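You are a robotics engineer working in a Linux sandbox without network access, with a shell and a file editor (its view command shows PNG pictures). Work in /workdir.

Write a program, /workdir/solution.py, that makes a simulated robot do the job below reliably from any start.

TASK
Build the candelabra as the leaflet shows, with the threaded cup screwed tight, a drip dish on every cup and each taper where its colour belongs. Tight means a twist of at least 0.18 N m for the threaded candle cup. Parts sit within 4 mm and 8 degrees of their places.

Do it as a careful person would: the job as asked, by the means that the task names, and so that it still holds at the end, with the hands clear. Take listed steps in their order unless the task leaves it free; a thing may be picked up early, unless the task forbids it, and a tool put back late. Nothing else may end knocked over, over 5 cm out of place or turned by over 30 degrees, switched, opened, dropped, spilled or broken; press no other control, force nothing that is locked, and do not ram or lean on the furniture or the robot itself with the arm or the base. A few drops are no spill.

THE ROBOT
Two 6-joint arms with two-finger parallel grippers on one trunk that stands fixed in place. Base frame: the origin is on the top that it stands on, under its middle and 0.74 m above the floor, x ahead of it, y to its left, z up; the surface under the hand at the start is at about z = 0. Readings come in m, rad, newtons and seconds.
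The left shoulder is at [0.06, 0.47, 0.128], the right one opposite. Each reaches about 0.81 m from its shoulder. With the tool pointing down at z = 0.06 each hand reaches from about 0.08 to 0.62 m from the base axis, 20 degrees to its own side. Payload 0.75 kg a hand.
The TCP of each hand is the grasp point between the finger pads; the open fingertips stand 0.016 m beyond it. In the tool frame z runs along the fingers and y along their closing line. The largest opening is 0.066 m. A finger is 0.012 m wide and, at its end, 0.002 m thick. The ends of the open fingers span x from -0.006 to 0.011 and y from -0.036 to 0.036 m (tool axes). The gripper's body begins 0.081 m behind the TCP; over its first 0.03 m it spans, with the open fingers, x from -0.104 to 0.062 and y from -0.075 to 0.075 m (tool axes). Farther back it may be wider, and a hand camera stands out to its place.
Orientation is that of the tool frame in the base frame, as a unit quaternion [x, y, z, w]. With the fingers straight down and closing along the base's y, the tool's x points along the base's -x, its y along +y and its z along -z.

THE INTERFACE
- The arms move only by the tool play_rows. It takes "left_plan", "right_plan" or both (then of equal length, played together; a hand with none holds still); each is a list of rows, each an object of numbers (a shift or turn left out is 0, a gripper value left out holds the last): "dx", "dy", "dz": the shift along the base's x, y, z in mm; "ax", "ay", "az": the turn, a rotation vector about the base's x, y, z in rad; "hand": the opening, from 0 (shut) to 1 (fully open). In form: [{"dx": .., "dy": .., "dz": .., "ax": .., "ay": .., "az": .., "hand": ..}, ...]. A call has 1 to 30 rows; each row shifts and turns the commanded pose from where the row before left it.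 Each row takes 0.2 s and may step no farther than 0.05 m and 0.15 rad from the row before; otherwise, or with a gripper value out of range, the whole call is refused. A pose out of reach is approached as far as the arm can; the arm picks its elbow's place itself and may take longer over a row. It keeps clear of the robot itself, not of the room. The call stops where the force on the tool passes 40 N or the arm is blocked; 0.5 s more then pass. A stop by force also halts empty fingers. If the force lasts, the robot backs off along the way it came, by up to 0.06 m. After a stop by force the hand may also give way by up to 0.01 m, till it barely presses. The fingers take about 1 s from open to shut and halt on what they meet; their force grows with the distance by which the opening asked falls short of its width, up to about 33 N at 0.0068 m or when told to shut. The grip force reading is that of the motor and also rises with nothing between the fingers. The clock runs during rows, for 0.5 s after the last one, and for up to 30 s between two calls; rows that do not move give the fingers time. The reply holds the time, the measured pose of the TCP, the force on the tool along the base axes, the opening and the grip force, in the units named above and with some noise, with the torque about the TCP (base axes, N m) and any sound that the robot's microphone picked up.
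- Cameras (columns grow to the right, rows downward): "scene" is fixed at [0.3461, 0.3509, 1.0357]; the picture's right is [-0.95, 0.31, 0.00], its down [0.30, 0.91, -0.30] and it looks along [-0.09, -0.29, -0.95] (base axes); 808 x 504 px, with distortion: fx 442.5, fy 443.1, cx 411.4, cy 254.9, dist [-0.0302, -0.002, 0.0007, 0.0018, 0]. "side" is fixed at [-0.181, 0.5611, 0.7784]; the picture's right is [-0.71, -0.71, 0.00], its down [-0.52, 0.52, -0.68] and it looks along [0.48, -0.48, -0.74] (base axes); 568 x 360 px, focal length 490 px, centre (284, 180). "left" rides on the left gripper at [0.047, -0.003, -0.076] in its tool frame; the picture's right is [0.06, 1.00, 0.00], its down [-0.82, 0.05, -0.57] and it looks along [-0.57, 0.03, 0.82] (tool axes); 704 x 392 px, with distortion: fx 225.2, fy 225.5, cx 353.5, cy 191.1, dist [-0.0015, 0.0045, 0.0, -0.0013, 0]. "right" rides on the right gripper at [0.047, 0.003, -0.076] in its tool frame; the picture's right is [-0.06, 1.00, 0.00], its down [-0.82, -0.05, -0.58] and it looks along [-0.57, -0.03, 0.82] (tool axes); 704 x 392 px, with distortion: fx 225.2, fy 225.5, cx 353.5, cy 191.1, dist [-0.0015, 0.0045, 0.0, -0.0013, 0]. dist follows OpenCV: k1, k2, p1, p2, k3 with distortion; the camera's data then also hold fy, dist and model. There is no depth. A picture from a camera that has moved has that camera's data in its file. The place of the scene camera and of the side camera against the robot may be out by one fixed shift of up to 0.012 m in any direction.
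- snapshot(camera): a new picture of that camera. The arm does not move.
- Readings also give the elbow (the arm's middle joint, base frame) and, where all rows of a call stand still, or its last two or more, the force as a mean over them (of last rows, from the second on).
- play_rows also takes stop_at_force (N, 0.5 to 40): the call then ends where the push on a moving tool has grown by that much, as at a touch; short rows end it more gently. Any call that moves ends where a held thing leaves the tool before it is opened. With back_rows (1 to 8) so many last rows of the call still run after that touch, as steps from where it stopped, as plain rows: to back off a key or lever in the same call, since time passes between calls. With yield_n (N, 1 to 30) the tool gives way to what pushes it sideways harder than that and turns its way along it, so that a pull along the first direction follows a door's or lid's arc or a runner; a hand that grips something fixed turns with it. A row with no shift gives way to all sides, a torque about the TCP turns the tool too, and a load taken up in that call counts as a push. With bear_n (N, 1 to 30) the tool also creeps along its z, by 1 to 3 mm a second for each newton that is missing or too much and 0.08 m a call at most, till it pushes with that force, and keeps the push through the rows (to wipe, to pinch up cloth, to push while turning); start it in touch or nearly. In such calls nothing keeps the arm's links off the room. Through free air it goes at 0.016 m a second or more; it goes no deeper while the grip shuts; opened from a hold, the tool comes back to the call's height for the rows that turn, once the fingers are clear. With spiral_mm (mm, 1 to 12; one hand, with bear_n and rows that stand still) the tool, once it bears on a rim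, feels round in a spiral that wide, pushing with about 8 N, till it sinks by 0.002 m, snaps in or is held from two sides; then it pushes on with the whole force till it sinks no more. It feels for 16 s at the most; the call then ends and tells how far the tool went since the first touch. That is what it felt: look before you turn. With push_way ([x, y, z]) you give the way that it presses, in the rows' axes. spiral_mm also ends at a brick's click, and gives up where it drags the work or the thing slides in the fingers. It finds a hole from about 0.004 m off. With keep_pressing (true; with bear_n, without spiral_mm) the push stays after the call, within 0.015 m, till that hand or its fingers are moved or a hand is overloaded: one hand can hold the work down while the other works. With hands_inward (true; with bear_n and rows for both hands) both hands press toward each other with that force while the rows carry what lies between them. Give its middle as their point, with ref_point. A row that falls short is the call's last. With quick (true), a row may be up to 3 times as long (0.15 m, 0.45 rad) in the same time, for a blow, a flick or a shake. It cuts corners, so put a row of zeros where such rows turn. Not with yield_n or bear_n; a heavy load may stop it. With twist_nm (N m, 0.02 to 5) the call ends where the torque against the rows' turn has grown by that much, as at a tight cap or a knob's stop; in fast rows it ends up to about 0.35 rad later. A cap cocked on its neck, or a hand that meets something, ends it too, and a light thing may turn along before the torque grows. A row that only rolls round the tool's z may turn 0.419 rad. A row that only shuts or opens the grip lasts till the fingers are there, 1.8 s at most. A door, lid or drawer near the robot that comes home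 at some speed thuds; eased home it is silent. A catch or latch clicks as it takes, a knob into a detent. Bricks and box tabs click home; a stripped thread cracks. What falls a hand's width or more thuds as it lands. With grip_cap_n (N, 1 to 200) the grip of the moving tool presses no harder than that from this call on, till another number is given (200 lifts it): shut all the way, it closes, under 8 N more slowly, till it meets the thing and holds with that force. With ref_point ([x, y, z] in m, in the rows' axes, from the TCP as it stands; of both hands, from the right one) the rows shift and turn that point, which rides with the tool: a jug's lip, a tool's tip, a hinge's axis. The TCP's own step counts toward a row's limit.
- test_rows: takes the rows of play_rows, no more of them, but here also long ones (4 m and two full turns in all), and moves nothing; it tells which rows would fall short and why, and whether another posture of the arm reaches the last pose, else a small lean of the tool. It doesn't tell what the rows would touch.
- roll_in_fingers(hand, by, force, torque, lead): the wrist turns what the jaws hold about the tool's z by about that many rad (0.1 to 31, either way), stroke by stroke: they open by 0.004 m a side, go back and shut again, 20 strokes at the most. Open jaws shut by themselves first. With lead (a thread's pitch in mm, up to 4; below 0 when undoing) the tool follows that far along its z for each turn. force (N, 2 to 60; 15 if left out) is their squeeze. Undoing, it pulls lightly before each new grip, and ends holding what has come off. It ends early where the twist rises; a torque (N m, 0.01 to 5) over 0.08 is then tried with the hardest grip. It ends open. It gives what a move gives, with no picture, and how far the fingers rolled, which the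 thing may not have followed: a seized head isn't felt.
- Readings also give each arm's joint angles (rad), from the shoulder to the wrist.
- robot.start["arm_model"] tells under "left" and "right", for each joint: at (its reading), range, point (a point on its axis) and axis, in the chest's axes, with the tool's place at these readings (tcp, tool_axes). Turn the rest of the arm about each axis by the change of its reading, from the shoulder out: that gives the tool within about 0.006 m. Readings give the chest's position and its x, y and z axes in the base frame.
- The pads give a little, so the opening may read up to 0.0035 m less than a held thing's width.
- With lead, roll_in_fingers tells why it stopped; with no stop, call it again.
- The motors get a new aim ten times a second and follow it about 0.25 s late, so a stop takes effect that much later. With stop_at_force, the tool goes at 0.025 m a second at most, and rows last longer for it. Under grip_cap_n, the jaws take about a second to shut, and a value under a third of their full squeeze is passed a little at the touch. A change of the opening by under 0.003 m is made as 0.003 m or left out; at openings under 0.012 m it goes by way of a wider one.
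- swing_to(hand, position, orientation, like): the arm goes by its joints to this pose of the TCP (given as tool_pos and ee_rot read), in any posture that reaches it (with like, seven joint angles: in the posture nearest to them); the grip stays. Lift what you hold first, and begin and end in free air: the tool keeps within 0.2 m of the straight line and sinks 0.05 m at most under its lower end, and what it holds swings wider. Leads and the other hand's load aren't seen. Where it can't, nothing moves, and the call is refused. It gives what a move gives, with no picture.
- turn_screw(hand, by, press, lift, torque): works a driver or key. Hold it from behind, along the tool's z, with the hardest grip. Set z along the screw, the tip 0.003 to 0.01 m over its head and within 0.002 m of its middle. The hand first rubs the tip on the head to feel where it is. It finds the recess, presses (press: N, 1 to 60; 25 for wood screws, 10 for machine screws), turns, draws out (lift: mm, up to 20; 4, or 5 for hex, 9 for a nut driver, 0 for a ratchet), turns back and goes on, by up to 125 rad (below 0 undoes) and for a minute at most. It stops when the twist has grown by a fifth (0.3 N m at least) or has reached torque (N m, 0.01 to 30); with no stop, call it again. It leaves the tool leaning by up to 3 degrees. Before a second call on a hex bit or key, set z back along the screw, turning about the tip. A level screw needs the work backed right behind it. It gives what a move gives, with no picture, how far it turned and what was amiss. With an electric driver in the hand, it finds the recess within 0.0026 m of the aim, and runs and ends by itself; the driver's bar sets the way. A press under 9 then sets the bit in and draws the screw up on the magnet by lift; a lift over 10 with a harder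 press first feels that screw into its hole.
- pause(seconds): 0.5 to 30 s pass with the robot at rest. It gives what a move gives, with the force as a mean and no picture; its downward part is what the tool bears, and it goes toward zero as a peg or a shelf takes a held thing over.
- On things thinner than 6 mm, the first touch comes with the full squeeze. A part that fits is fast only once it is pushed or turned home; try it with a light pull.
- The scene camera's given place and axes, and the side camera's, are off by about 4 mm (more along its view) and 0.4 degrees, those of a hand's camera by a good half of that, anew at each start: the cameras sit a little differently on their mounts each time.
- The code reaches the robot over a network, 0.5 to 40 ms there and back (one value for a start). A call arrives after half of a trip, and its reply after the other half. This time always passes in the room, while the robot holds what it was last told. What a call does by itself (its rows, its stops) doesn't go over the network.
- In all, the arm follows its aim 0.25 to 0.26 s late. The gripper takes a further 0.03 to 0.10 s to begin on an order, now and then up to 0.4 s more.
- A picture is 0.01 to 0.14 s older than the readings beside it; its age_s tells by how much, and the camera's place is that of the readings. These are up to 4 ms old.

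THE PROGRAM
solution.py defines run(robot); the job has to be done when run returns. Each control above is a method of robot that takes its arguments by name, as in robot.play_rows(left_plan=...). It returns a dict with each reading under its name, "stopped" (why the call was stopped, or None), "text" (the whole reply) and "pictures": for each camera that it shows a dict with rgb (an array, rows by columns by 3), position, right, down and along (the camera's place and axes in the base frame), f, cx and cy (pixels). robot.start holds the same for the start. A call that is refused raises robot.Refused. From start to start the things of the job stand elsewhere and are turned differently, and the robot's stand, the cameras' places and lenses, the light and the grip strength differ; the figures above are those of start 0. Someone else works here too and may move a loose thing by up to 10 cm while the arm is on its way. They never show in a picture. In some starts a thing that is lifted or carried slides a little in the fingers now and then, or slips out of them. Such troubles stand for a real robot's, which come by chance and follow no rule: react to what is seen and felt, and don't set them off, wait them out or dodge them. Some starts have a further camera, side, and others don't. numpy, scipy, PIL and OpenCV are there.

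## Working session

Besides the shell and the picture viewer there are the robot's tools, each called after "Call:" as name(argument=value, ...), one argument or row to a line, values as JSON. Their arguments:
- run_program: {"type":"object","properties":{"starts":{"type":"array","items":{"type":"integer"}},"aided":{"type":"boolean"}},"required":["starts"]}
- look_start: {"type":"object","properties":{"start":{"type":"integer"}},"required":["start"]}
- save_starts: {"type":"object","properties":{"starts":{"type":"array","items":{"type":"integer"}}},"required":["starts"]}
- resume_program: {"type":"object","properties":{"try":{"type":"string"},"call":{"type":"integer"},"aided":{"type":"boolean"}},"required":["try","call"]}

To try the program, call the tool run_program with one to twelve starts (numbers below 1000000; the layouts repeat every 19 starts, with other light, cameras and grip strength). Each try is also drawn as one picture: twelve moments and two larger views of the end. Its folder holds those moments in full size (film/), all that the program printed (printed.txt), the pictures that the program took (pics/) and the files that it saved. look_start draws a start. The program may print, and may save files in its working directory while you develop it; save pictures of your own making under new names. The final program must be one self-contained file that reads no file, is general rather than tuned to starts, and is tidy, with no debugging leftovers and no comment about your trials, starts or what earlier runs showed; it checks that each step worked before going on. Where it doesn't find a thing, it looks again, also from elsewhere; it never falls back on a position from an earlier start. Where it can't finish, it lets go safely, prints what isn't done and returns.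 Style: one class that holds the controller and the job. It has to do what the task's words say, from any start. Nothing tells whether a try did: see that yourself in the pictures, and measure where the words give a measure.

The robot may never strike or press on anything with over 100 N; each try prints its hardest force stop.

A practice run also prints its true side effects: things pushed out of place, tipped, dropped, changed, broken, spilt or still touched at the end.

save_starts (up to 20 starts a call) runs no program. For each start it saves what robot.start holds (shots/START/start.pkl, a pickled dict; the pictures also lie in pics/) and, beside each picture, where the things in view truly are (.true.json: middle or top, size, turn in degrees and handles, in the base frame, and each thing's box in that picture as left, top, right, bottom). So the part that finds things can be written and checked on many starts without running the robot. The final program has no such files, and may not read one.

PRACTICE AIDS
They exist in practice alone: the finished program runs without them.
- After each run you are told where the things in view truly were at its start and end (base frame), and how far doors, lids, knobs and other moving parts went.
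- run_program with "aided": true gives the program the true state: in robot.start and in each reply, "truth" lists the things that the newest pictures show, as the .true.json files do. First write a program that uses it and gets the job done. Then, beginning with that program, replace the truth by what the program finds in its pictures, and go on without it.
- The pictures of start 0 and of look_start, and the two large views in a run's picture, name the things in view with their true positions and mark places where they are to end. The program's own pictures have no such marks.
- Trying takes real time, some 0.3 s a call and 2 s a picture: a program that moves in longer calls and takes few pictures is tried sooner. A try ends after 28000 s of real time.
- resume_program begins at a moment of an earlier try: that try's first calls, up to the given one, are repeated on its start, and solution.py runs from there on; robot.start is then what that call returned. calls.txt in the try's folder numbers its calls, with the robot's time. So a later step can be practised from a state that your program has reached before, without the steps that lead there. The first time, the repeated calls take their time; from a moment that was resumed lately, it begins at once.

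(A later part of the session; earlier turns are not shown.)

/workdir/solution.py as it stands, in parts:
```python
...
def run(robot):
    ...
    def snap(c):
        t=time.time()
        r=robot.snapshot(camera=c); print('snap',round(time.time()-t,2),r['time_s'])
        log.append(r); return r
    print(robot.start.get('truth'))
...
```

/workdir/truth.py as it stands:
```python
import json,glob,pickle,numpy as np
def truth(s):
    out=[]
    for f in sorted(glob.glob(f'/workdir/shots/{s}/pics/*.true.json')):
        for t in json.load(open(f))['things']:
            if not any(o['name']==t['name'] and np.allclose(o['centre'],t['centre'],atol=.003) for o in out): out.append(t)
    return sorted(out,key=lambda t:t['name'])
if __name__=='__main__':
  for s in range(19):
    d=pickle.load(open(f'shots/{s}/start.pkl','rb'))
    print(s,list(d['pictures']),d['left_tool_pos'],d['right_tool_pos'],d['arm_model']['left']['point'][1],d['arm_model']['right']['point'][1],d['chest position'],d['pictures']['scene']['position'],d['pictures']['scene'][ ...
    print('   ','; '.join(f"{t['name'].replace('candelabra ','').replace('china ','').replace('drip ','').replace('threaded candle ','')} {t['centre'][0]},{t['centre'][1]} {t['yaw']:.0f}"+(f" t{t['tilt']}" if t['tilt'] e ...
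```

```bash
cd /workdir && sed -i "s/print('snap',round(time.time()-t,2),r\['time_s'\])/print('snap',round(time.time()-t,2))/; s/log.append(r); return r/log.append((st['r'],r)); return r/; /print(robot.start.get/d; /dir(robot)/d" solution.py && ls -R runs/003_start0 && cat runs/003_start0/calls.txt
```

```text
runs/003_start0:
calls.txt
film
film.png
pics
printed.txt
solution.py

runs/003_start0/film:
00_0s.png
01_0s.png
02_0s.png
03_5s.png
04_5s.png
05_5s.png
06_5s.png
07_5s.png
08_5s.png
09_5s.png
10_5s.png
11_5s.png

runs/003_start0/pics:
000_left.json
000_left.png
000_right.json
000_right.png
000_scene.json
000_scene.png
000_side.json
000_side.png
004_scene.json
004_scene.png
1 3.5 s play_rows
2 4.2 s play_rows
3 4.9 s play_rows
4 4.9 s snapshot
```

Call:
run_program(
  starts=[0],
  aided=true,
)

```text
start 0: the program ran to its end; ended at 52 s after 59 calls; force stops 0; side effects: none; picture: runs/004_start0/film.png
truly, at the start (base frame, m): candelabra foot middle [0.247, 0.074, 0.085], turned 178.0 degrees; long candelabra arm middle [0.21, 0.311, 0.023], turned 92.0 degrees; china bead middle [0.28, -0.084, 0.012], turned 81.0 degrees; short candelabra arm middle [0.311, 0.356, 0.023], turned 103.0 degrees; china collar middle [0.414, 0.423, 0.005], turned 61.0 degrees; drip dish middle [0.221, -0.255, 0.006], turned -142.0 degrees; blue taper middle [0.412, -0.07, 0.068], turned 1.0 degrees; drip dish middle [0.523, -0.263, 0.006], turned 21.0 degrees; blue taper middle [0.414, -0.226, 0.068], turned 1.0 degrees; drip dish middle [0.318, -0.284, 0.006], turned 135.0 degrees; pink taper middle [0.414, -0.278, 0.068], turned 1.0 degrees; drip dish middle [0.434, 0.024, 0.006], turned 142.0 degrees; pink taper middle [0.413, -0.122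, 0.068], turned 1.0 degrees; drip dish middle [0.24, -0.166, 0.006], turned 106.0 degrees; cream taper middle [0.413, -0.174, 0.068], turned 1.0 degrees; threaded candle cup middle [0.404, 0.301, 0.019], turned 146.0 degrees
truly, at the end (base frame, m): candelabra foot middle [0.176, 0.086, 0.085], turned 177.0 degrees; long candelabra arm middle [0.21, 0.311, 0.023], turned 92.0 degrees; china bead middle [0.28, -0.084, 0.012], turned 81.0 degrees; short candelabra arm middle [0.311, 0.356, 0.023], turned 103.0 degrees; china collar middle [0.414, 0.423, 0.005], turned 61.0 degrees; drip dish middle [0.221, -0.255, 0.006], turned -142.0 degrees; blue taper middle [0.412, -0.07, 0.068], turned 1.0 degrees; drip dish middle [0.523, -0.263, 0.006], turned 21.0 degrees; blue taper middle [0.414, -0.226, 0.068], turned 1.0 degrees; drip dish middle [0.318, -0.284, 0.006], turned 135.0 degrees; pink taper middle [0.414, -0.278, 0.068], turned 1.0 degrees; drip dish middle [0.434, 0.024, 0.006], turned 142.0 degrees; pink taper middle [0.413, -0.122, 0.068], turned 1.0 degrees; drip dish middle [0.24, -0.166, 0.006], turned 106.0 degrees; cream taper middle [0.413, -0.174, 0.068], turned 1.0 degrees; threaded candle cup middle [0.404, 0.301, 0.019], turned 146.0 degrees
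-5.7, 1.5, -1.3] 1.66
move left [0.311 0.356 0.08 ] err [-0.1 -0.3 -0.6] [-0.23  0.23 -0.11] None [] [-5.2, 1.1, -0.6] 1.97
snap 1.35
move left [0.404 0.301 0.08 ] err [0.4 3.2 0.7] [ 0.11 -0.34  0.23] None [] [-5.0, 3.8, -0.7] 1.47
move left [0.404 0.301 0.08 ] err [ 1.3 -0.2 -0.6] [ 0.23 -0.23  0.23] None [] [-5.9, 3.8, -1.1] 1.0
snap 1.22
move left [0.414 0.423 0.05 ] err [-0.2 -4.2 -7.3] [ 0.    1.72 -0.46] None [] [6.7, -0.9, -1.0] 1.57
move left [0.414 0.423 0.05 ] err [-0.7 -0.1 -1.9] [ 0.    0.23 -0.11] None [] [6.5, -1.5, -1.0] 0.74
snap 1.84
move left [0.414 0.423 0.15 ] err [ 1.5  0.1 -4.5] [0.11 0.46 0.46] None [] [0.5, -0.1, -3.5] 1.58
move left [0.414 0.423 0.15 ] err [1.4 0.1 0.8] [ 0.   -0.34  0.23] None [] [1.0, -0.5, -2.7] 0.91
snap 1.24
move left [0.3  0.45 0.3 ] err [ 3.4 -0.7  4.7] [-0.11 -0.92 -0.23] None [] [1.0, -0.9, -3.1] 1.77
move right [ 0.24  -0.166  0.2  ] err [-1.7 -3.3 -2.6] [-0.8  -0.57  0.  ] None [] [-2.8, -5.1, -2.0] 2.21
move right [ 0.24  -0.166  0.2  ] err [-0.3  1.8  0.7] [ 0.23 -0.11  0.  ] None [] [-4.3, -4.6, -3.8] 1.86
snap 1.24
move right [ 0.24  -0.166  0.05 ] err [0.2 2.7 6.7] [ 0.69 -0.46 -0.11] None [] [0.0, 1.0, 2.2] 1.67
move right [ 0.24  -0.166  0.05 ] err [-0.8  0.6 -0.9] [ 0.11  0.   -0.11] None [] [1.2, 1.8, 3.2] 0.8
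snap 1.52
move right [ 0.28  -0.084  0.06 ] err [-0.8 -7.7 -4.6] [-0.57  0.46 -0.11] None [] [-4.4, -6.9, -1.1] 1.32
move right [ 0.28  -0.084  0.06 ] err [-0.2  0.8 -0.7] [-0.11  0.    0.34] None [] [-3.7, -7.8, 0.5] 0.87
snap 2.08
move right [ 0.28  -0.174  0.2  ] err [  3.3   8.3 -12. ] [-1.49  1.03  0.  ] None [] [-1.4, -0.4, -4.5] 1.86
move right [ 0.28  -0.174  0.2  ] err [2.1 2.1 5.1] [ 0.46 -0.23  0.  ] None [] [4.4, 6.3, 3.4] 0.81
snap 1.38
move right [ 0.41  -0.174  0.17 ] err [-5.5 -4.2  7.3] [ 1.03 -0.57 -0.23] None [] [-6.6, -5.6, -3.3] 1.81
move right [ 0.41  -0.174  0.17 ] err [ 1.4 -1.8 -0.5] [0.23 0.11 0.23] None [] [-6.6, -5.9, -3.3] 0.75
snap 1.39
move right [ 0.3   -0.174  0.25 ] err [ 5.4  4.7 -7.2] [-0.8   0.46  0.11] None [] [4.9, 6.0, 2.3] 1.89
move right [ 0.25 -0.1   0.25] err [-3.3 -3.3 11.9] [0.63 0.75 0.66] None [] [-0.2, 1.8, 2.6] 4.39
move right [ 0.25 -0.03  0.13] err [-1.8 -2.1  0. ] [0.2  0.17 0.55] None [] [-0.2, -1.8, 1.6] 1.92
snap 3.19
move right [ 0.25 -0.    0.13] err [-0.8 -2.6 -5.3] [-0.57  0.51 -0.1 ] None [] [-1.7, -5.0, 0.7] 1.09
snap 1.53
move right [ 0.25 -0.1   0.25] err [  1.8   7.3 -12.8] [-0.96  0.84 -0.2 ] None [] [-0.9, 0.0, -4.7] 1.75
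```

```bash
cd /workdir && ls runs/004_start0 runs/004_start0/pics | grep -v json | tr '\n' ' '; cat > mont.py <<'E'
import cv2,sys,numpy as np,os
def mont(files,out,cols=2,scale=1.0):
    ims=[]
    for f in files:
        im=cv2.imread(f) if isinstance(f,str) else f
        im=cv2.resize(im,None,fx=scale,fy=scale,interpolation=cv2.INTER_AREA if scale<1 else cv2.INTER_CUBIC)
        if isinstance(f,str): cv2.putText(im,os.path.basename(f),(5,15),0,0.5,(0,0,255),1)
        ims.append(im)
    H=max(i.shape[0] for i in ims);W=max(i.shape[1] for i in ims)
    rows=-(-len(ims)//cols)
    M=np.zeros((rows*H,cols*W,3),np.uint8)
    for k,im in enumerate(ims): M[k//cols*H:k//cols*H+im.shape[0],k%cols*W:k%cols*W+im.shape[1]]=im
    cv2.imwrite(out,M)
if __name__=='__main__':
    mont(sys.argv[4:],sys.argv[1],int(sys.argv[2]),float(sys.argv[3]))
E
python3 mont.py v/a.png 2 1 $(ls runs/004_start0/pics/*left.png | sed -n 2,7p); python3 mont.py v/b.png 2 1 $(ls runs/004_start0/pics/*left.png | sed -n 8,13p);  python3 mont.py v/c.png 2 1 $(ls runs/004_start0/pics/*right.png | sed -n 2,9p)
```

```text
runs/004_start0: calls.txt film film.png log.pkl pics printed.txt solution.py  runs/004_start0/pics: 000_left.png 000_right.png 000_scene.png 000_side.png 004_scene.png 006_left.png 009_left.png 013_left.png 016_left.png 020_left.png 023_left.png 026_left.png 030_left.png 033_left.png 037_left.png 040_left.png 045_right.png 048_right.png 052_right.png 055_right.png 058_right.png 064_right.png 066_right.png 
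```

View /workdir/v/a.png

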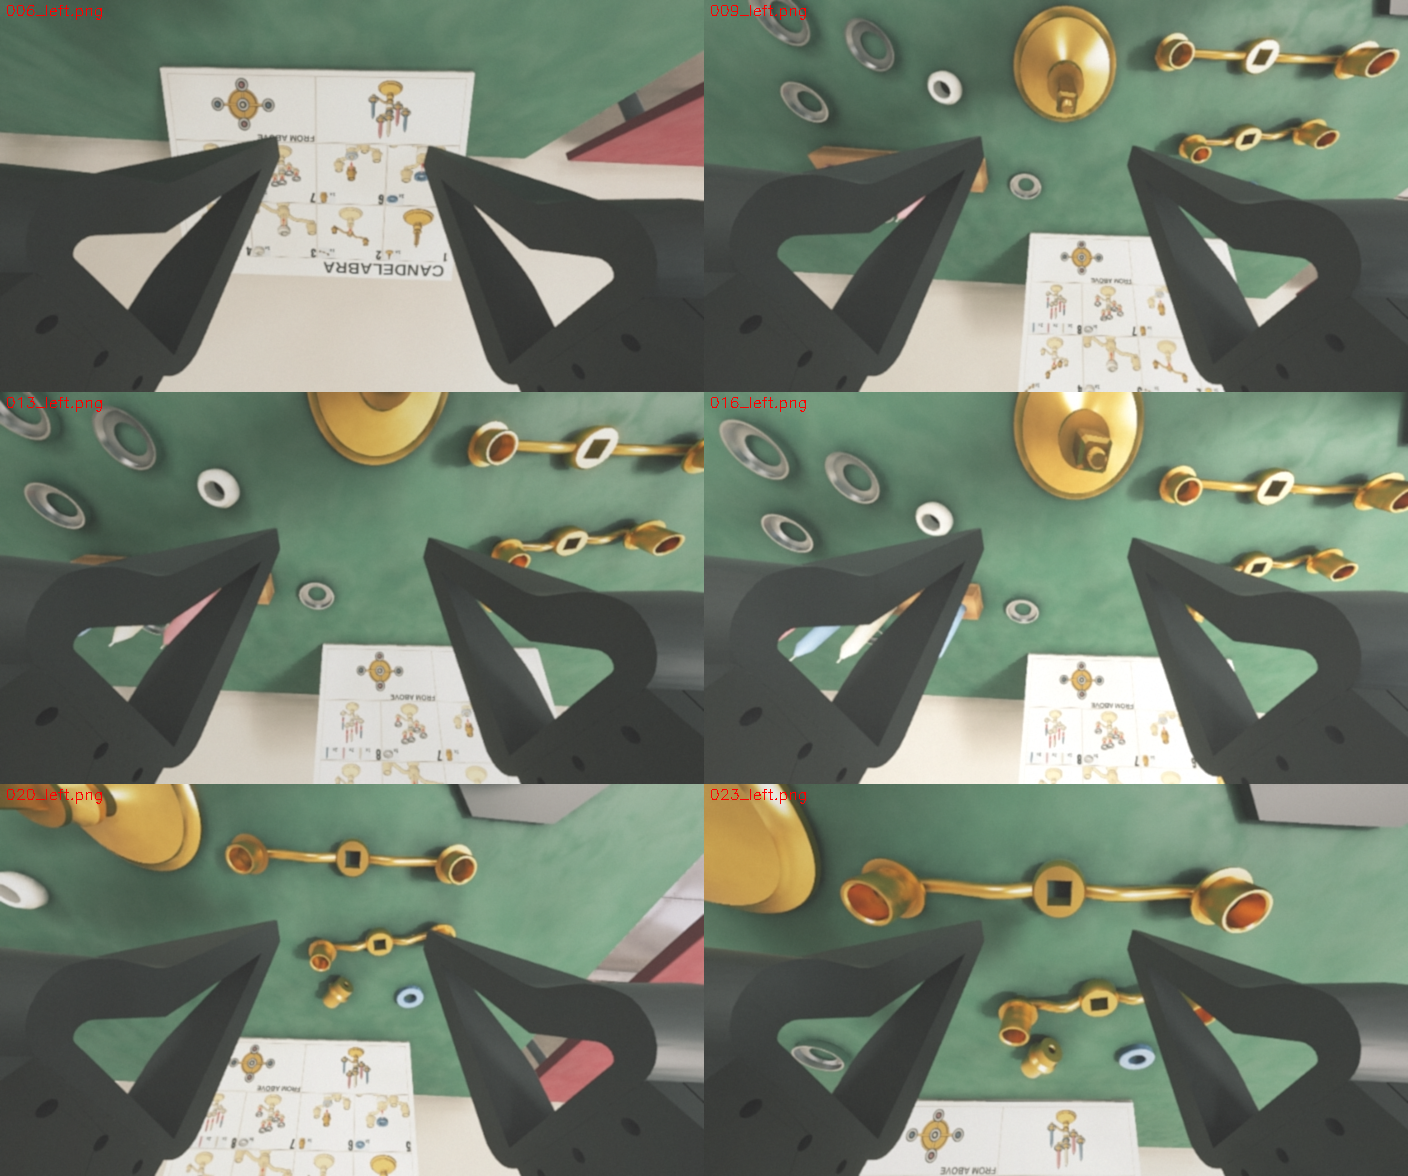

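View /workdir/v/b.png

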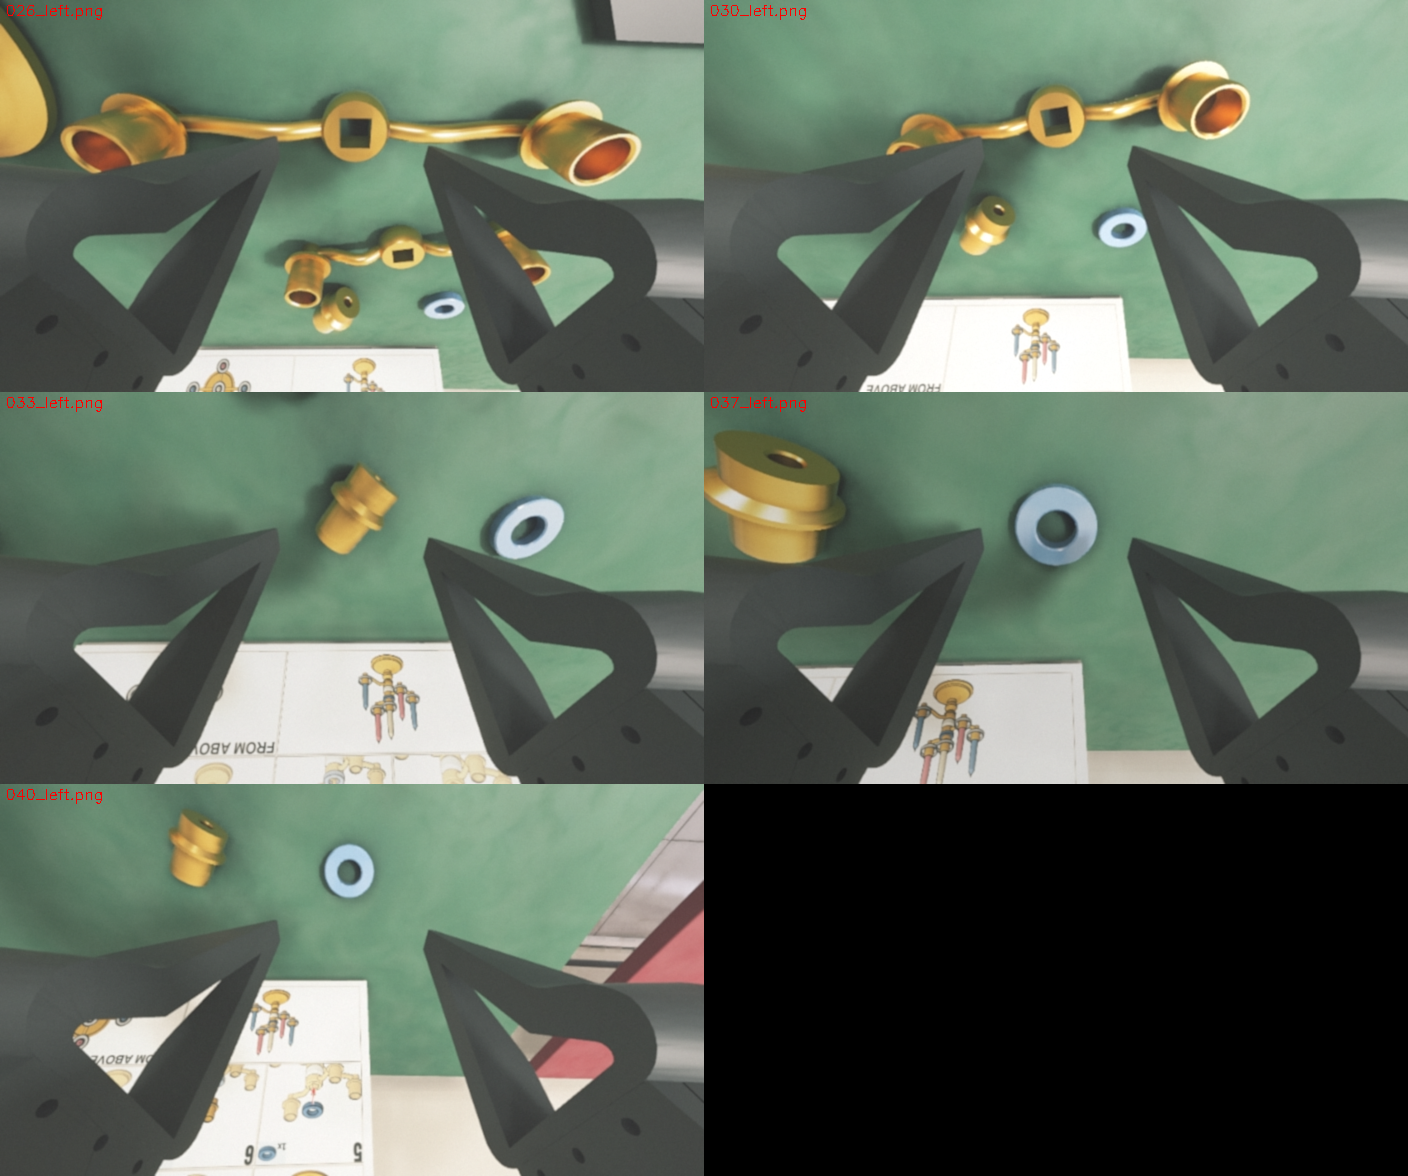

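View /workdir/v/c.png

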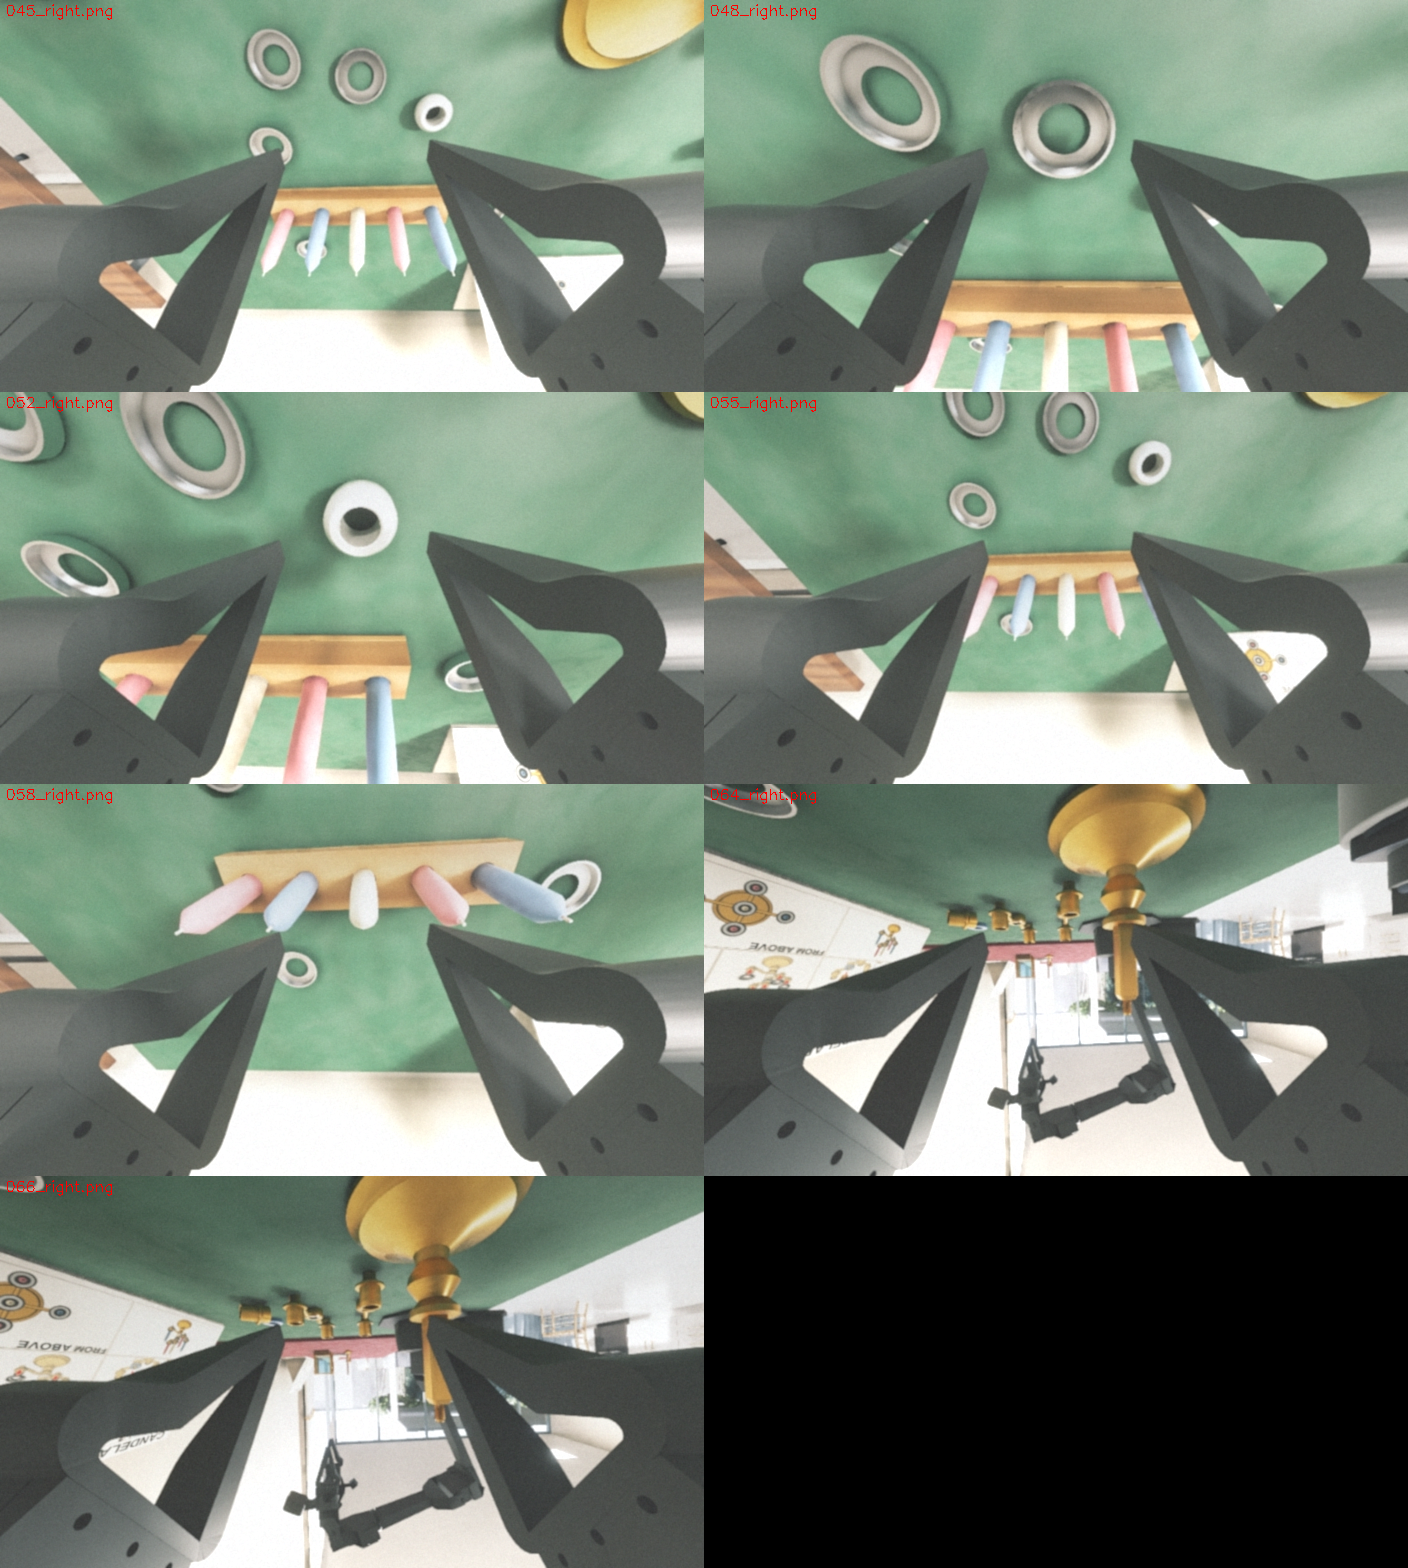

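```bash
cd /workdir && cat > k0.py <<'E'
import pickle,numpy as np
from scipy.spatial.transform import Rotation as Rot
np.set_printoptions(precision=4,suppress=True,linewidth=150)
def fk(m,q):
    R=np.eye(3);t=np.zeros(3);pts=[];ax=[]
    for i in range(7):
        a=np.array(m['axis'][i]);p=np.array(m['point'][i])
        pts.append(R@p+t);ax.append(R@a)
        if np.linalg.norm(a)<.5: continue
        Ri=Rot.from_rotvec(a/np.linalg.norm(a)*(q[i]-m['at'][i])).as_matrix()
        t=t+R@(p-Ri@p);R=R@Ri
    return R@np.array(m['tcp'])+t+[0,0,.128],R@np.array(m['tool_axes']).T,np.array(pts),np.array(ax)
for s in (0,4,9):
  d=pickle.load(open(f'shots/{s}/start.pkl','rb'))
  for h in ('left','right'):
    m=d['arm_model'][h]
    p,R,pts,ax=fk(m,np.zeros(7)); print(h,p,R.round(3).tolist()); 
    if s==0: print(pts,ax)
d=pickle.load(open(f'shots/0/start.pkl','rb'))
for r,s in pickle.load(open('runs/004_start0/log.pkl','rb')):
    h=list(s['pictures'])[0]
    if h=='scene':continue
    p,R,_,_=fk(d['arm_model'][h],r[h+'_joint angles'])
    Rr=Rot.from_quat(r[h+'_ee_rot']).as_matrix()
    c=s['pictures'][h]; Rc=np.array([c['right'],c['down'],c['along']]).T
    print(h,(p-r[h+'_tool_pos'])*1000,np.degrees(Rot.from_matrix(R@Rr.T).as_rotvec()).round(2), Rr.T@(c['position']-r[h+'_tool_pos'])*1000, np.degrees(Rot.from_matrix(Rr.T@Rc).as_rotvec()).round(2))
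print(s.keys(), s['text'])
E
python3 k0.py
```

```text
left [0.1193 0.47   0.9279] [[1.0, 0.001, -0.001], [-0.001, 1.0, -0.0], [0.001, 0.0, 1.0]]
[[ 0.06    0.47   -0.048 ]
 [ 0.06    0.47    0.    ]
 [ 0.06    0.47    0.    ]
 [ 0.1195  0.47    0.3001]
 [ 0.1195  0.47    0.5002]
 [ 0.1195  0.47    0.6001]
 [ 0.1194  0.47    0.7049]] [[ 0.      0.     -1.    ]
 [-0.0001  1.      0.    ]
 [ 0.      0.      0.    ]
 [-0.0001  1.      0.    ]
 [ 0.0001  0.     -1.    ]
 [-0.      1.      0.    ]
 [-0.      0.     -1.    ]]
right [ 0.1194 -0.47    0.9278] [[1.0, -0.001, -0.001], [0.001, 1.0, -0.0], [0.001, 0.0, 1.0]]
[[ 0.06   -0.47   -0.048 ]
 [ 0.06   -0.47   -0.    ]
 [ 0.06   -0.47    0.    ]
 [ 0.1195 -0.47    0.3   ]
 [ 0.1194 -0.47    0.5   ]
 [ 0.1195 -0.47    0.6001]
 [ 0.1195 -0.47    0.7049]] [[ 0.      0.      1.    ]
 [ 0.0001  1.      0.    ]
 [ 0.      0.      0.    ]
 [ 0.0001  1.      0.    ]
 [-0.0001  0.      1.    ]
 [ 0.      1.      0.    ]
 [-0.     -0.      1.    ]]
left [0.1196 0.47   0.9278] [[1.0, 0.001, -0.001], [-0.001, 1.0, 0.0], [0.001, -0.0, 1.0]]
right [ 0.1194 -0.47    0.9278] [[1.0, -0.001, -0.001], [0.001, 1.0, 0.0], [0.001, -0.0, 1.0]]
left [0.1194 0.4701 0.9279] [[1.0, 0.001, -0.001], [-0.001, 1.0, -0.0], [0.001, 0.0, 1.0]]
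right [ 0.1194 -0.47    0.9279] [[1.0, -0.001, -0.001], [0.001, 1.0, 0.0], [0.001, 0.0, 1.0]]
left [ 0.0896  0.0649 -0.1377] [-0.07 -0.    0.03] [ 46.1184  -3.1429 -75.9549] [-28.09 -26.56  83.61]
left [ 0.5104 -0.211   0.1469] [-0.05 -0.1  -0.07] [ 46.3655  -3.3077 -76.3232] [-28.05 -26.55  83.71]
left [-0.1652 -0.0827  0.0232] [-0.02 -0.01 -0.06] [ 46.5     -3.2409 -76.5208] [-28.01 -26.59  83.64]
left [-0.1257 -0.1261 -0.3073] [ 0.06 -0.03 -0.06] [ 46.3473  -3.4    -76.3928] [-28.11 -26.52  83.62]
left [0.0564 0.2191 0.243 ] [ 0.01 -0.11  0.17] [ 47.0092  -3.7732 -76.2538] [-28.17 -26.52  83.52]
left [0.0312 0.1162 0.1164] [ 0.04 -0.03  0.  ] [ 46.6471  -3.4    -76.4934] [-28.08 -26.51  83.67]
left [-0.1399 -0.1556  0.2151] [-0.06  0.01  0.06] [ 46.6516  -3.434  -76.3431] [-28.06 -26.52  83.64]
left [0.0788 0.1202 0.0952] [0.08 0.01 0.03] [ 46.4998  -3.2987 -76.4022] [-28.15 -26.45  83.56]
left [-0.2627 -0.2559  0.5762] [-0.04 -0.01 -0.08] [ 46.7094  -3.4074 -76.402 ] [-28.01 -26.51  83.67]
left [-0.1382 -0.1152 -0.023 ] [0.04 0.03 0.05] [ 46.4989  -3.5927 -76.4146] [-28.12 -26.5   83.62]
left [-0.2908 -0.5761  0.5167] [-0.05 -0.02 -0.12] [ 46.8572  -3.7117 -76.4825] [-28.03 -26.5   83.68]
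right [-0.0449  0.1043  0.225 ] [-0.05 -0.03 -0.06] [ 47.4459   2.5082 -77.0856] [-26.79 -28.64  90.25]
right [ 0.1395 -0.6364 -0.0223] [-0.13 -0.03  0.06] [ 47.5047   2.3594 -77.1953] [-26.86 -28.65  90.21]
right [ 0.0332 -0.1684  0.3878] [-0.    0.02 -0.11] [ 47.487    2.2306 -77.2043] [-26.84 -28.63  90.26]
right [ 0.1338 -0.198   0.3965] [ 0.01 -0.02 -0.07] [ 47.4916   1.8167 -77.1785] [-26.89 -28.59  90.26]
right [ 0.0137  0.0817 -0.3596] [-0.11 -0.03 -0.01] [ 47.3441   2.6969 -76.8957] [-26.8  -28.68  90.2 ]
right [ 0.5959 -0.0538 -0.0124] [ 0.05 -0.01 -0.1 ] [ 46.4514   3.4721 -76.796 ] [-26.8  -28.6   90.25]
right [-0.0858 -0.1739 -0.6688] [-0.12  0.01 -0.02] [ 46.2155   3.3018 -76.6187] [-26.74 -28.55  90.26]
dict_keys(['stopped', 'text', 'taken', 'truth', 'pictures']) taken
```

```bash
cd /workdir
cat > kin.py <<'E'
import numpy as np
from scipy.spatial.transform import Rotation as Rot
DOWN=np.diag([-1.,1,-1])
SH={'left':np.array([.06,.47,.128]),'right':np.array([.06,-.47,.128])}
SG={'left':np.array([-1,1,1,-1,1,-1.]),'right':np.ones(6)}
LO=np.array([-3.054,-1.815,.035,-3.054,-1.8326,-3.054]);HI=np.array([3.054,1.2217,3.1067,3.054,2.199,3.054])
def rz(a): c,s=np.cos(a),np.sin(a); return np.array([[c,-s,0],[s,c,0],[0,0,1.]])
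def ry(a): c,s=np.cos(a),np.sin(a); return np.array([[c,0,s],[0,1,0],[-s,0,c]])
def rx(a): c,s=np.cos(a),np.sin(a); return np.array([[1,0,0],[0,c,-s],[0,s,c]])
def rv(w): return Rot.from_rotvec(w).as_matrix()
def lg(R): return Rot.from_matrix(R).as_rotvec()
def chain(h,q):
    R0=rz(q[0]);R1=R0@ry(q[1]);e=SH[h]+R1@[.0595,0,.3];R2=R1@ry(q[2]);w=e+R2[:,2]*.3
    R3=R2@rz(q[3]);R4=R3@ry(q[4]);R=R4@rz(q[5])
    return w+.2*R[:,2],R,np.array([SH[h],SH[h],e,w,w,w]),np.array([[0,0,1],R0[:,1],R0[:,1],R2[:,2],R3[:,1],R[:,2]])
def fk(h,q): return chain(h,q)[:2]
def jac(h,q):
    p,R,P,A=chain(h,q); return np.vstack([np.cross(A,p-P).T,A.T])
L1=np.hypot(.0595,.3);B=np.arctan2(.0595,.3)
def ik(h,p,R):
    w=p-.2*R[:,2]-SH[h];phi=np.arctan2(w[1],w[0]);r=np.hypot(w[0],w[1]);d=np.hypot(r,w[2])
    c=(d*d-L1*L1-.09)/(2*L1*.3)
    if abs(c)>1: return None
    e=np.arccos(c);q1=np.arctan2(r,w[2])-np.arctan2(.3*np.sin(e),L1+.3*np.cos(e))-B;q2=e+B
    M=(rz(phi)@ry(q1+q2)).T@R
    return np.array([phi,q1,q2,np.arctan2(M[1,2],M[0,2]),np.arccos(np.clip(M[2,2],-1,1)),np.arctan2(M[2,1],-M[2,0])])
def readq(r,h):
    a=np.array(r[h+'_joint angles'])[[0,1,3,4,5,6]]*SG[h]; return a
E
cat > base.py <<'E'
import pickle,time
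class B0:
    def __init__(s,robot):
        s.robot=robot;s.r=robot.start;s.log=[];s.cmd={h:s.pose(h) for h in ('left','right')};s.truth={}
        s.see(robot.start)
    def see(s,r):
        for t in r.get('truth') or []:
            if isinstance(t,dict): s.truth[t['name']]=t
    def pose(s,h): return np.array(s.r[h+'_tool_pos']),Rot.from_quat(s.r[h+'_ee_rot']).as_matrix()
    def raw(s,h,p,R,n=None,still=0,hand=None,**kw):
        p0,R0=s.cmd[h];d=p-p0;w=lg(R@R0.T)
        n=n or int(min(30-still,max(np.ceil(np.linalg.norm(d)/.03),np.ceil(np.linalg.norm(w)/.12),1)))
        row=dict(zip(['dx','dy','dz','ax','ay','az'],map(float,[*(d*1000/n),*(w/n)])))
        if hand is not None: row['hand']=hand
        t0=s.r['time_s']
        s.r=s.robot.play_rows(**{h+'_plan':[row]*n+[{'dx':0}]*still},**kw)
        s.cmd[h]=(p,R)
        s.log.append(('move',h,p,R,{k:v for k,v in s.r.items() if k not in('pictures','truth')},n,still))
        if s.r['stopped']: print('STOP',s.r['stopped'])
    def go(s,h,p,R,fix=1):
        p=np.array(p,float)
        q=ik(h,p,R)
        if q is None or (q<LO).any() or (q>HI).any(): print('unreachable',h,p,q); return False
        s.raw(h,p,R)
        for _ in range(fix):
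            pm,Rm=s.pose(h);pc,Rc=s.cmd[h]
            s.raw(h,pc+p-pm,R@Rm.T@Rc)
        return True
    def snap(s,c):
        r=s.robot.snapshot(camera=c);s.see(r)
        s.log.append(('snap',c,r['pictures'][c],r.get('truth'),{k:v for k,v in s.r.items() if k not in('pictures','truth')}))
        return r['pictures'][c]
    def save(s): pickle.dump(s.log,open('log.pkl','wb'))
def tool(az,tilt,roll=0):
    return rz(np.radians(az))@ry(-np.radians(tilt))@DOWN@rz(np.radians(roll))
E
cat > e1.py <<'E'
def run(robot):
    b=B0(robot);rng=np.random.default_rng(1)
    print(type(robot.start['truth']))
    b.go('right',[.25,-.45,.3],DOWN);b.go('left',[.25,.45,.3],DOWN);b.snap('scene')
    F=np.array(b.truth['candelabra foot']['centre'])*[1,1,0]
    for h,sg in(('left',1),('right',-1)):
        for k in range(14):
            p=np.array([rng.uniform(.15,.42),sg*rng.uniform(.0,.4),rng.uniform(.22,.28)])
            az=np.degrees(np.arctan2(*(p-SH[h])[[1,0]]))
            R=tool(az+rng.uniform(-40,40),rng.uniform(-5,35),rng.uniform(-120,120))
            if ik(h,p,R) is None: continue
            if abs(ik(h,p,R)[5]-ik(h,*b.pose(h))[5])>3: continue
            if not b.go(h,p,R,fix=0): continue
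            b.snap(h)
            if k%2==0:
                b.raw(h,*b.cmd[h],still=4)
                for j in range(5):
                    pc,Rc=b.cmd[h]; b.raw(h,pc+rng.normal(size=3)*.003*(1+j%2),rv(rng.normal(size=3)*.01)@Rc)
                b.snap(h)
        b.go(h,[.25,sg*.45,.3],DOWN)
    b.snap('scene')
    F=np.array(b.truth['candelabra foot']['centre'])*[1,1,0]
    h='right';az=np.degrees(np.arctan2(*(F-SH[h])[[1,0]]));u=rz(np.radians(az))[:,0]
    b.go(h,F-u*.1+[0,0,.28],tool(az,50))
    for d,z,t in((.05,.22,30),(.02,.20,30),(.0,.20,30),(-.0,.21,5),(.035,.16,55),(.0,.16,55),(.0,.13,55),(.03,.10,55),(.06,.07,55)):
        b.go(h,F-u*d+[0,0,z],tool(az,t));b.snap(h)
    b.go(h,F-u*.1+[0,0,.28],tool(az,50))
    b.save()
E
cat kin.py base.py e1.py > solution.py
```

```text
(no output)
```

Call:
run_program(
  starts=[2,3],
  aided=true,
)

```text
start 2: the program ran to its end; ended at 162 s after 151 calls; force stops 0; side effects: none; picture: runs/005_start2/film.png
truly, at the start (base frame, m): candelabra foot middle [0.279, 0.058, 0.085], turned 9.0 degrees; long candelabra arm middle [0.303, 0.345, 0.023], turned -4.0 degrees; china bead middle [0.118, 0.264, 0.012], turned -80.0 degrees; short candelabra arm middle [0.411, 0.15, 0.023], turned -92.0 degrees; china collar middle [0.321, 0.477, 0.005], turned -28.0 degrees; drip dish middle [0.333, 0.229, 0.006], turned 40.0 degrees; blue taper middle [0.419, -0.035, 0.068], turned -4.0 degrees; drip dish middle [0.049, -0.13, 0.006], turned 162.0 degrees; blue taper middle [0.407, -0.191, 0.068], turned -4.0 degrees; drip dish middle [0.251, -0.178, 0.006], turned -34.0 degrees; pink taper middle [0.403, -0.243, 0.068], turned -4.0 degrees; drip dish middle [0.249, -0.307, 0.006], turned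 11.0 degrees; pink taper middle [0.415, -0.087, 0.068], turned -4.0 degrees; drip dish middle [0.153, -0.081, 0.006], turned 87.0 degrees; cream taper middle [0.411, -0.139, 0.068], turned -4.0 degrees; threaded candle cup middle [0.163, 0.175, 0.019], turned -165.0 degrees
truly, at the end (base frame, m): candelabra foot middle [0.279, 0.058, 0.085], turned 9.0 degrees; long candelabra arm middle [0.303, 0.345, 0.023], turned -4.0 degrees; china bead middle [0.118, 0.264, 0.012], turned -80.0 degrees; short candelabra arm middle [0.411, 0.15, 0.023], turned -92.0 degrees; china collar middle [0.321, 0.477, 0.005], turned -28.0 degrees; drip dish middle [0.333, 0.229, 0.006], turned 40.0 degrees; blue taper middle [0.419, -0.035, 0.068], turned -4.0 degrees; drip dish middle [0.049, -0.13, 0.006], turned 162.0 degrees; blue taper middle [0.407, -0.191, 0.068], turned -4.0 degrees; drip dish middle [0.251, -0.178, 0.006], turned -34.0 degrees; pink taper middle [0.403, -0.243, 0.068], turned -4.0 degrees; drip dish middle [0.249, -0.307, 0.006], turned 11.0 degrees; pink taper middle [0.415, -0.087, 0.068], turned -4.0 degrees; drip dish middle [0.153, -0.081, 0.006], turned 87.0 degrees; cream taper middle [0.411, -0.139, 0.068], turned -4.0 degrees; threaded candle cup middle [0.163, 0.175, 0.019], turned -165.0 degrees
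<class 'list'>
unreachable right [0.279 0.058 0.21 ] None
unreachable right [0.26750627 0.0302891  0.1       ] [ 1.17762006  0.28433121  1.94905771  3.14159265  0.05172736 -3.14159265]
unreachable right [0.25601255 0.00257819 0.07      ] [1.17762006 0.27671774 2.09604075 3.14159265 0.19109692 3.14159265]

start 3: the program ran to its end; ended at 158 s after 153 calls; force stops 0; side effects: none; picture: runs/005_start3/film.png
truly, at the start (base frame, m): candelabra foot middle [0.297, 0.002, 0.085], turned 3.0 degrees; long candelabra arm middle [0.179, 0.248, 0.023], turned 90.0 degrees; china bead middle [0.28, 0.169, 0.012], turned 37.0 degrees; short candelabra arm middle [0.285, 0.327, 0.023], turned 58.0 degrees; china collar middle [0.421, 0.433, 0.005], turned 78.0 degrees; drip dish middle [0.48, 0.027, 0.006], turned 74.0 degrees; blue taper middle [0.42, -0.071, 0.068], turned 0.0 degrees; drip dish middle [0.312, -0.201, 0.006], turned -159.0 degrees; blue taper middle [0.42, -0.227, 0.068], turned 0.0 degrees; drip dish middle [0.594, -0.148, 0.006], turned -112.0 degrees; pink taper middle [0.42, -0.279, 0.068], turned 0.0 degrees; drip dish middle [0.143, -0.089, 0.006], turned -4.0 degrees; pink taper middle [0.42, -0.123, 0.068], turned 0.0 degrees; drip dish middle [0.508, -0.122, 0.006], turned 144.0 degrees; cream taper middle [0.42, -0.175, 0.068], turned 0.0 degrees; threaded candle cup middle [0.412, 0.289, 0.019], turned 72.0 degrees
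truly, at the end (base frame, m): candelabra foot middle [0.297, 0.002, 0.085], turned 3.0 degrees; long candelabra arm middle [0.179, 0.248, 0.023], turned 90.0 degrees; china bead middle [0.28, 0.169, 0.012], turned 37.0 degrees; short candelabra arm middle [0.285, 0.327, 0.023], turned 58.0 degrees; china collar middle [0.421, 0.433, 0.005], turned 78.0 degrees; drip dish middle [0.48, 0.027, 0.006], turned 74.0 degrees; blue taper middle [0.42, -0.071, 0.068], turned 0.0 degrees; drip dish middle [0.312, -0.201, 0.006], turned -159.0 degrees; blue taper middle [0.42, -0.227, 0.068], turned 0.0 degrees; drip dish middle [0.594, -0.148, 0.006], turned -112.0 degrees; pink taper middle [0.42, -0.279, 0.068], turned 0.0 degrees; drip dish middle [0.143, -0.089, 0.006], turned -4.0 degrees; pink taper middle [0.42, -0.123, 0.068], turned 0.0 degrees; drip dish middle [0.508, -0.122, 0.006], turned 144.0 degrees; cream taper middle [0.42, -0.175, 0.068], turned 0.0 degrees; threaded candle cup middle [0.412, 0.289, 0.019], turned 72.0 degrees
<class 'list'>
unreachable right [ 0.28353817 -0.02481006  0.1       ] [1.10545524 0.17089224 2.12426049 3.14159265 0.11349116 3.14159265]
unreachable right [ 0.27007634 -0.05162011  0.07      ] [1.10545524 0.17242447 2.26491054 3.14159265 0.25567345 3.14159265]
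```

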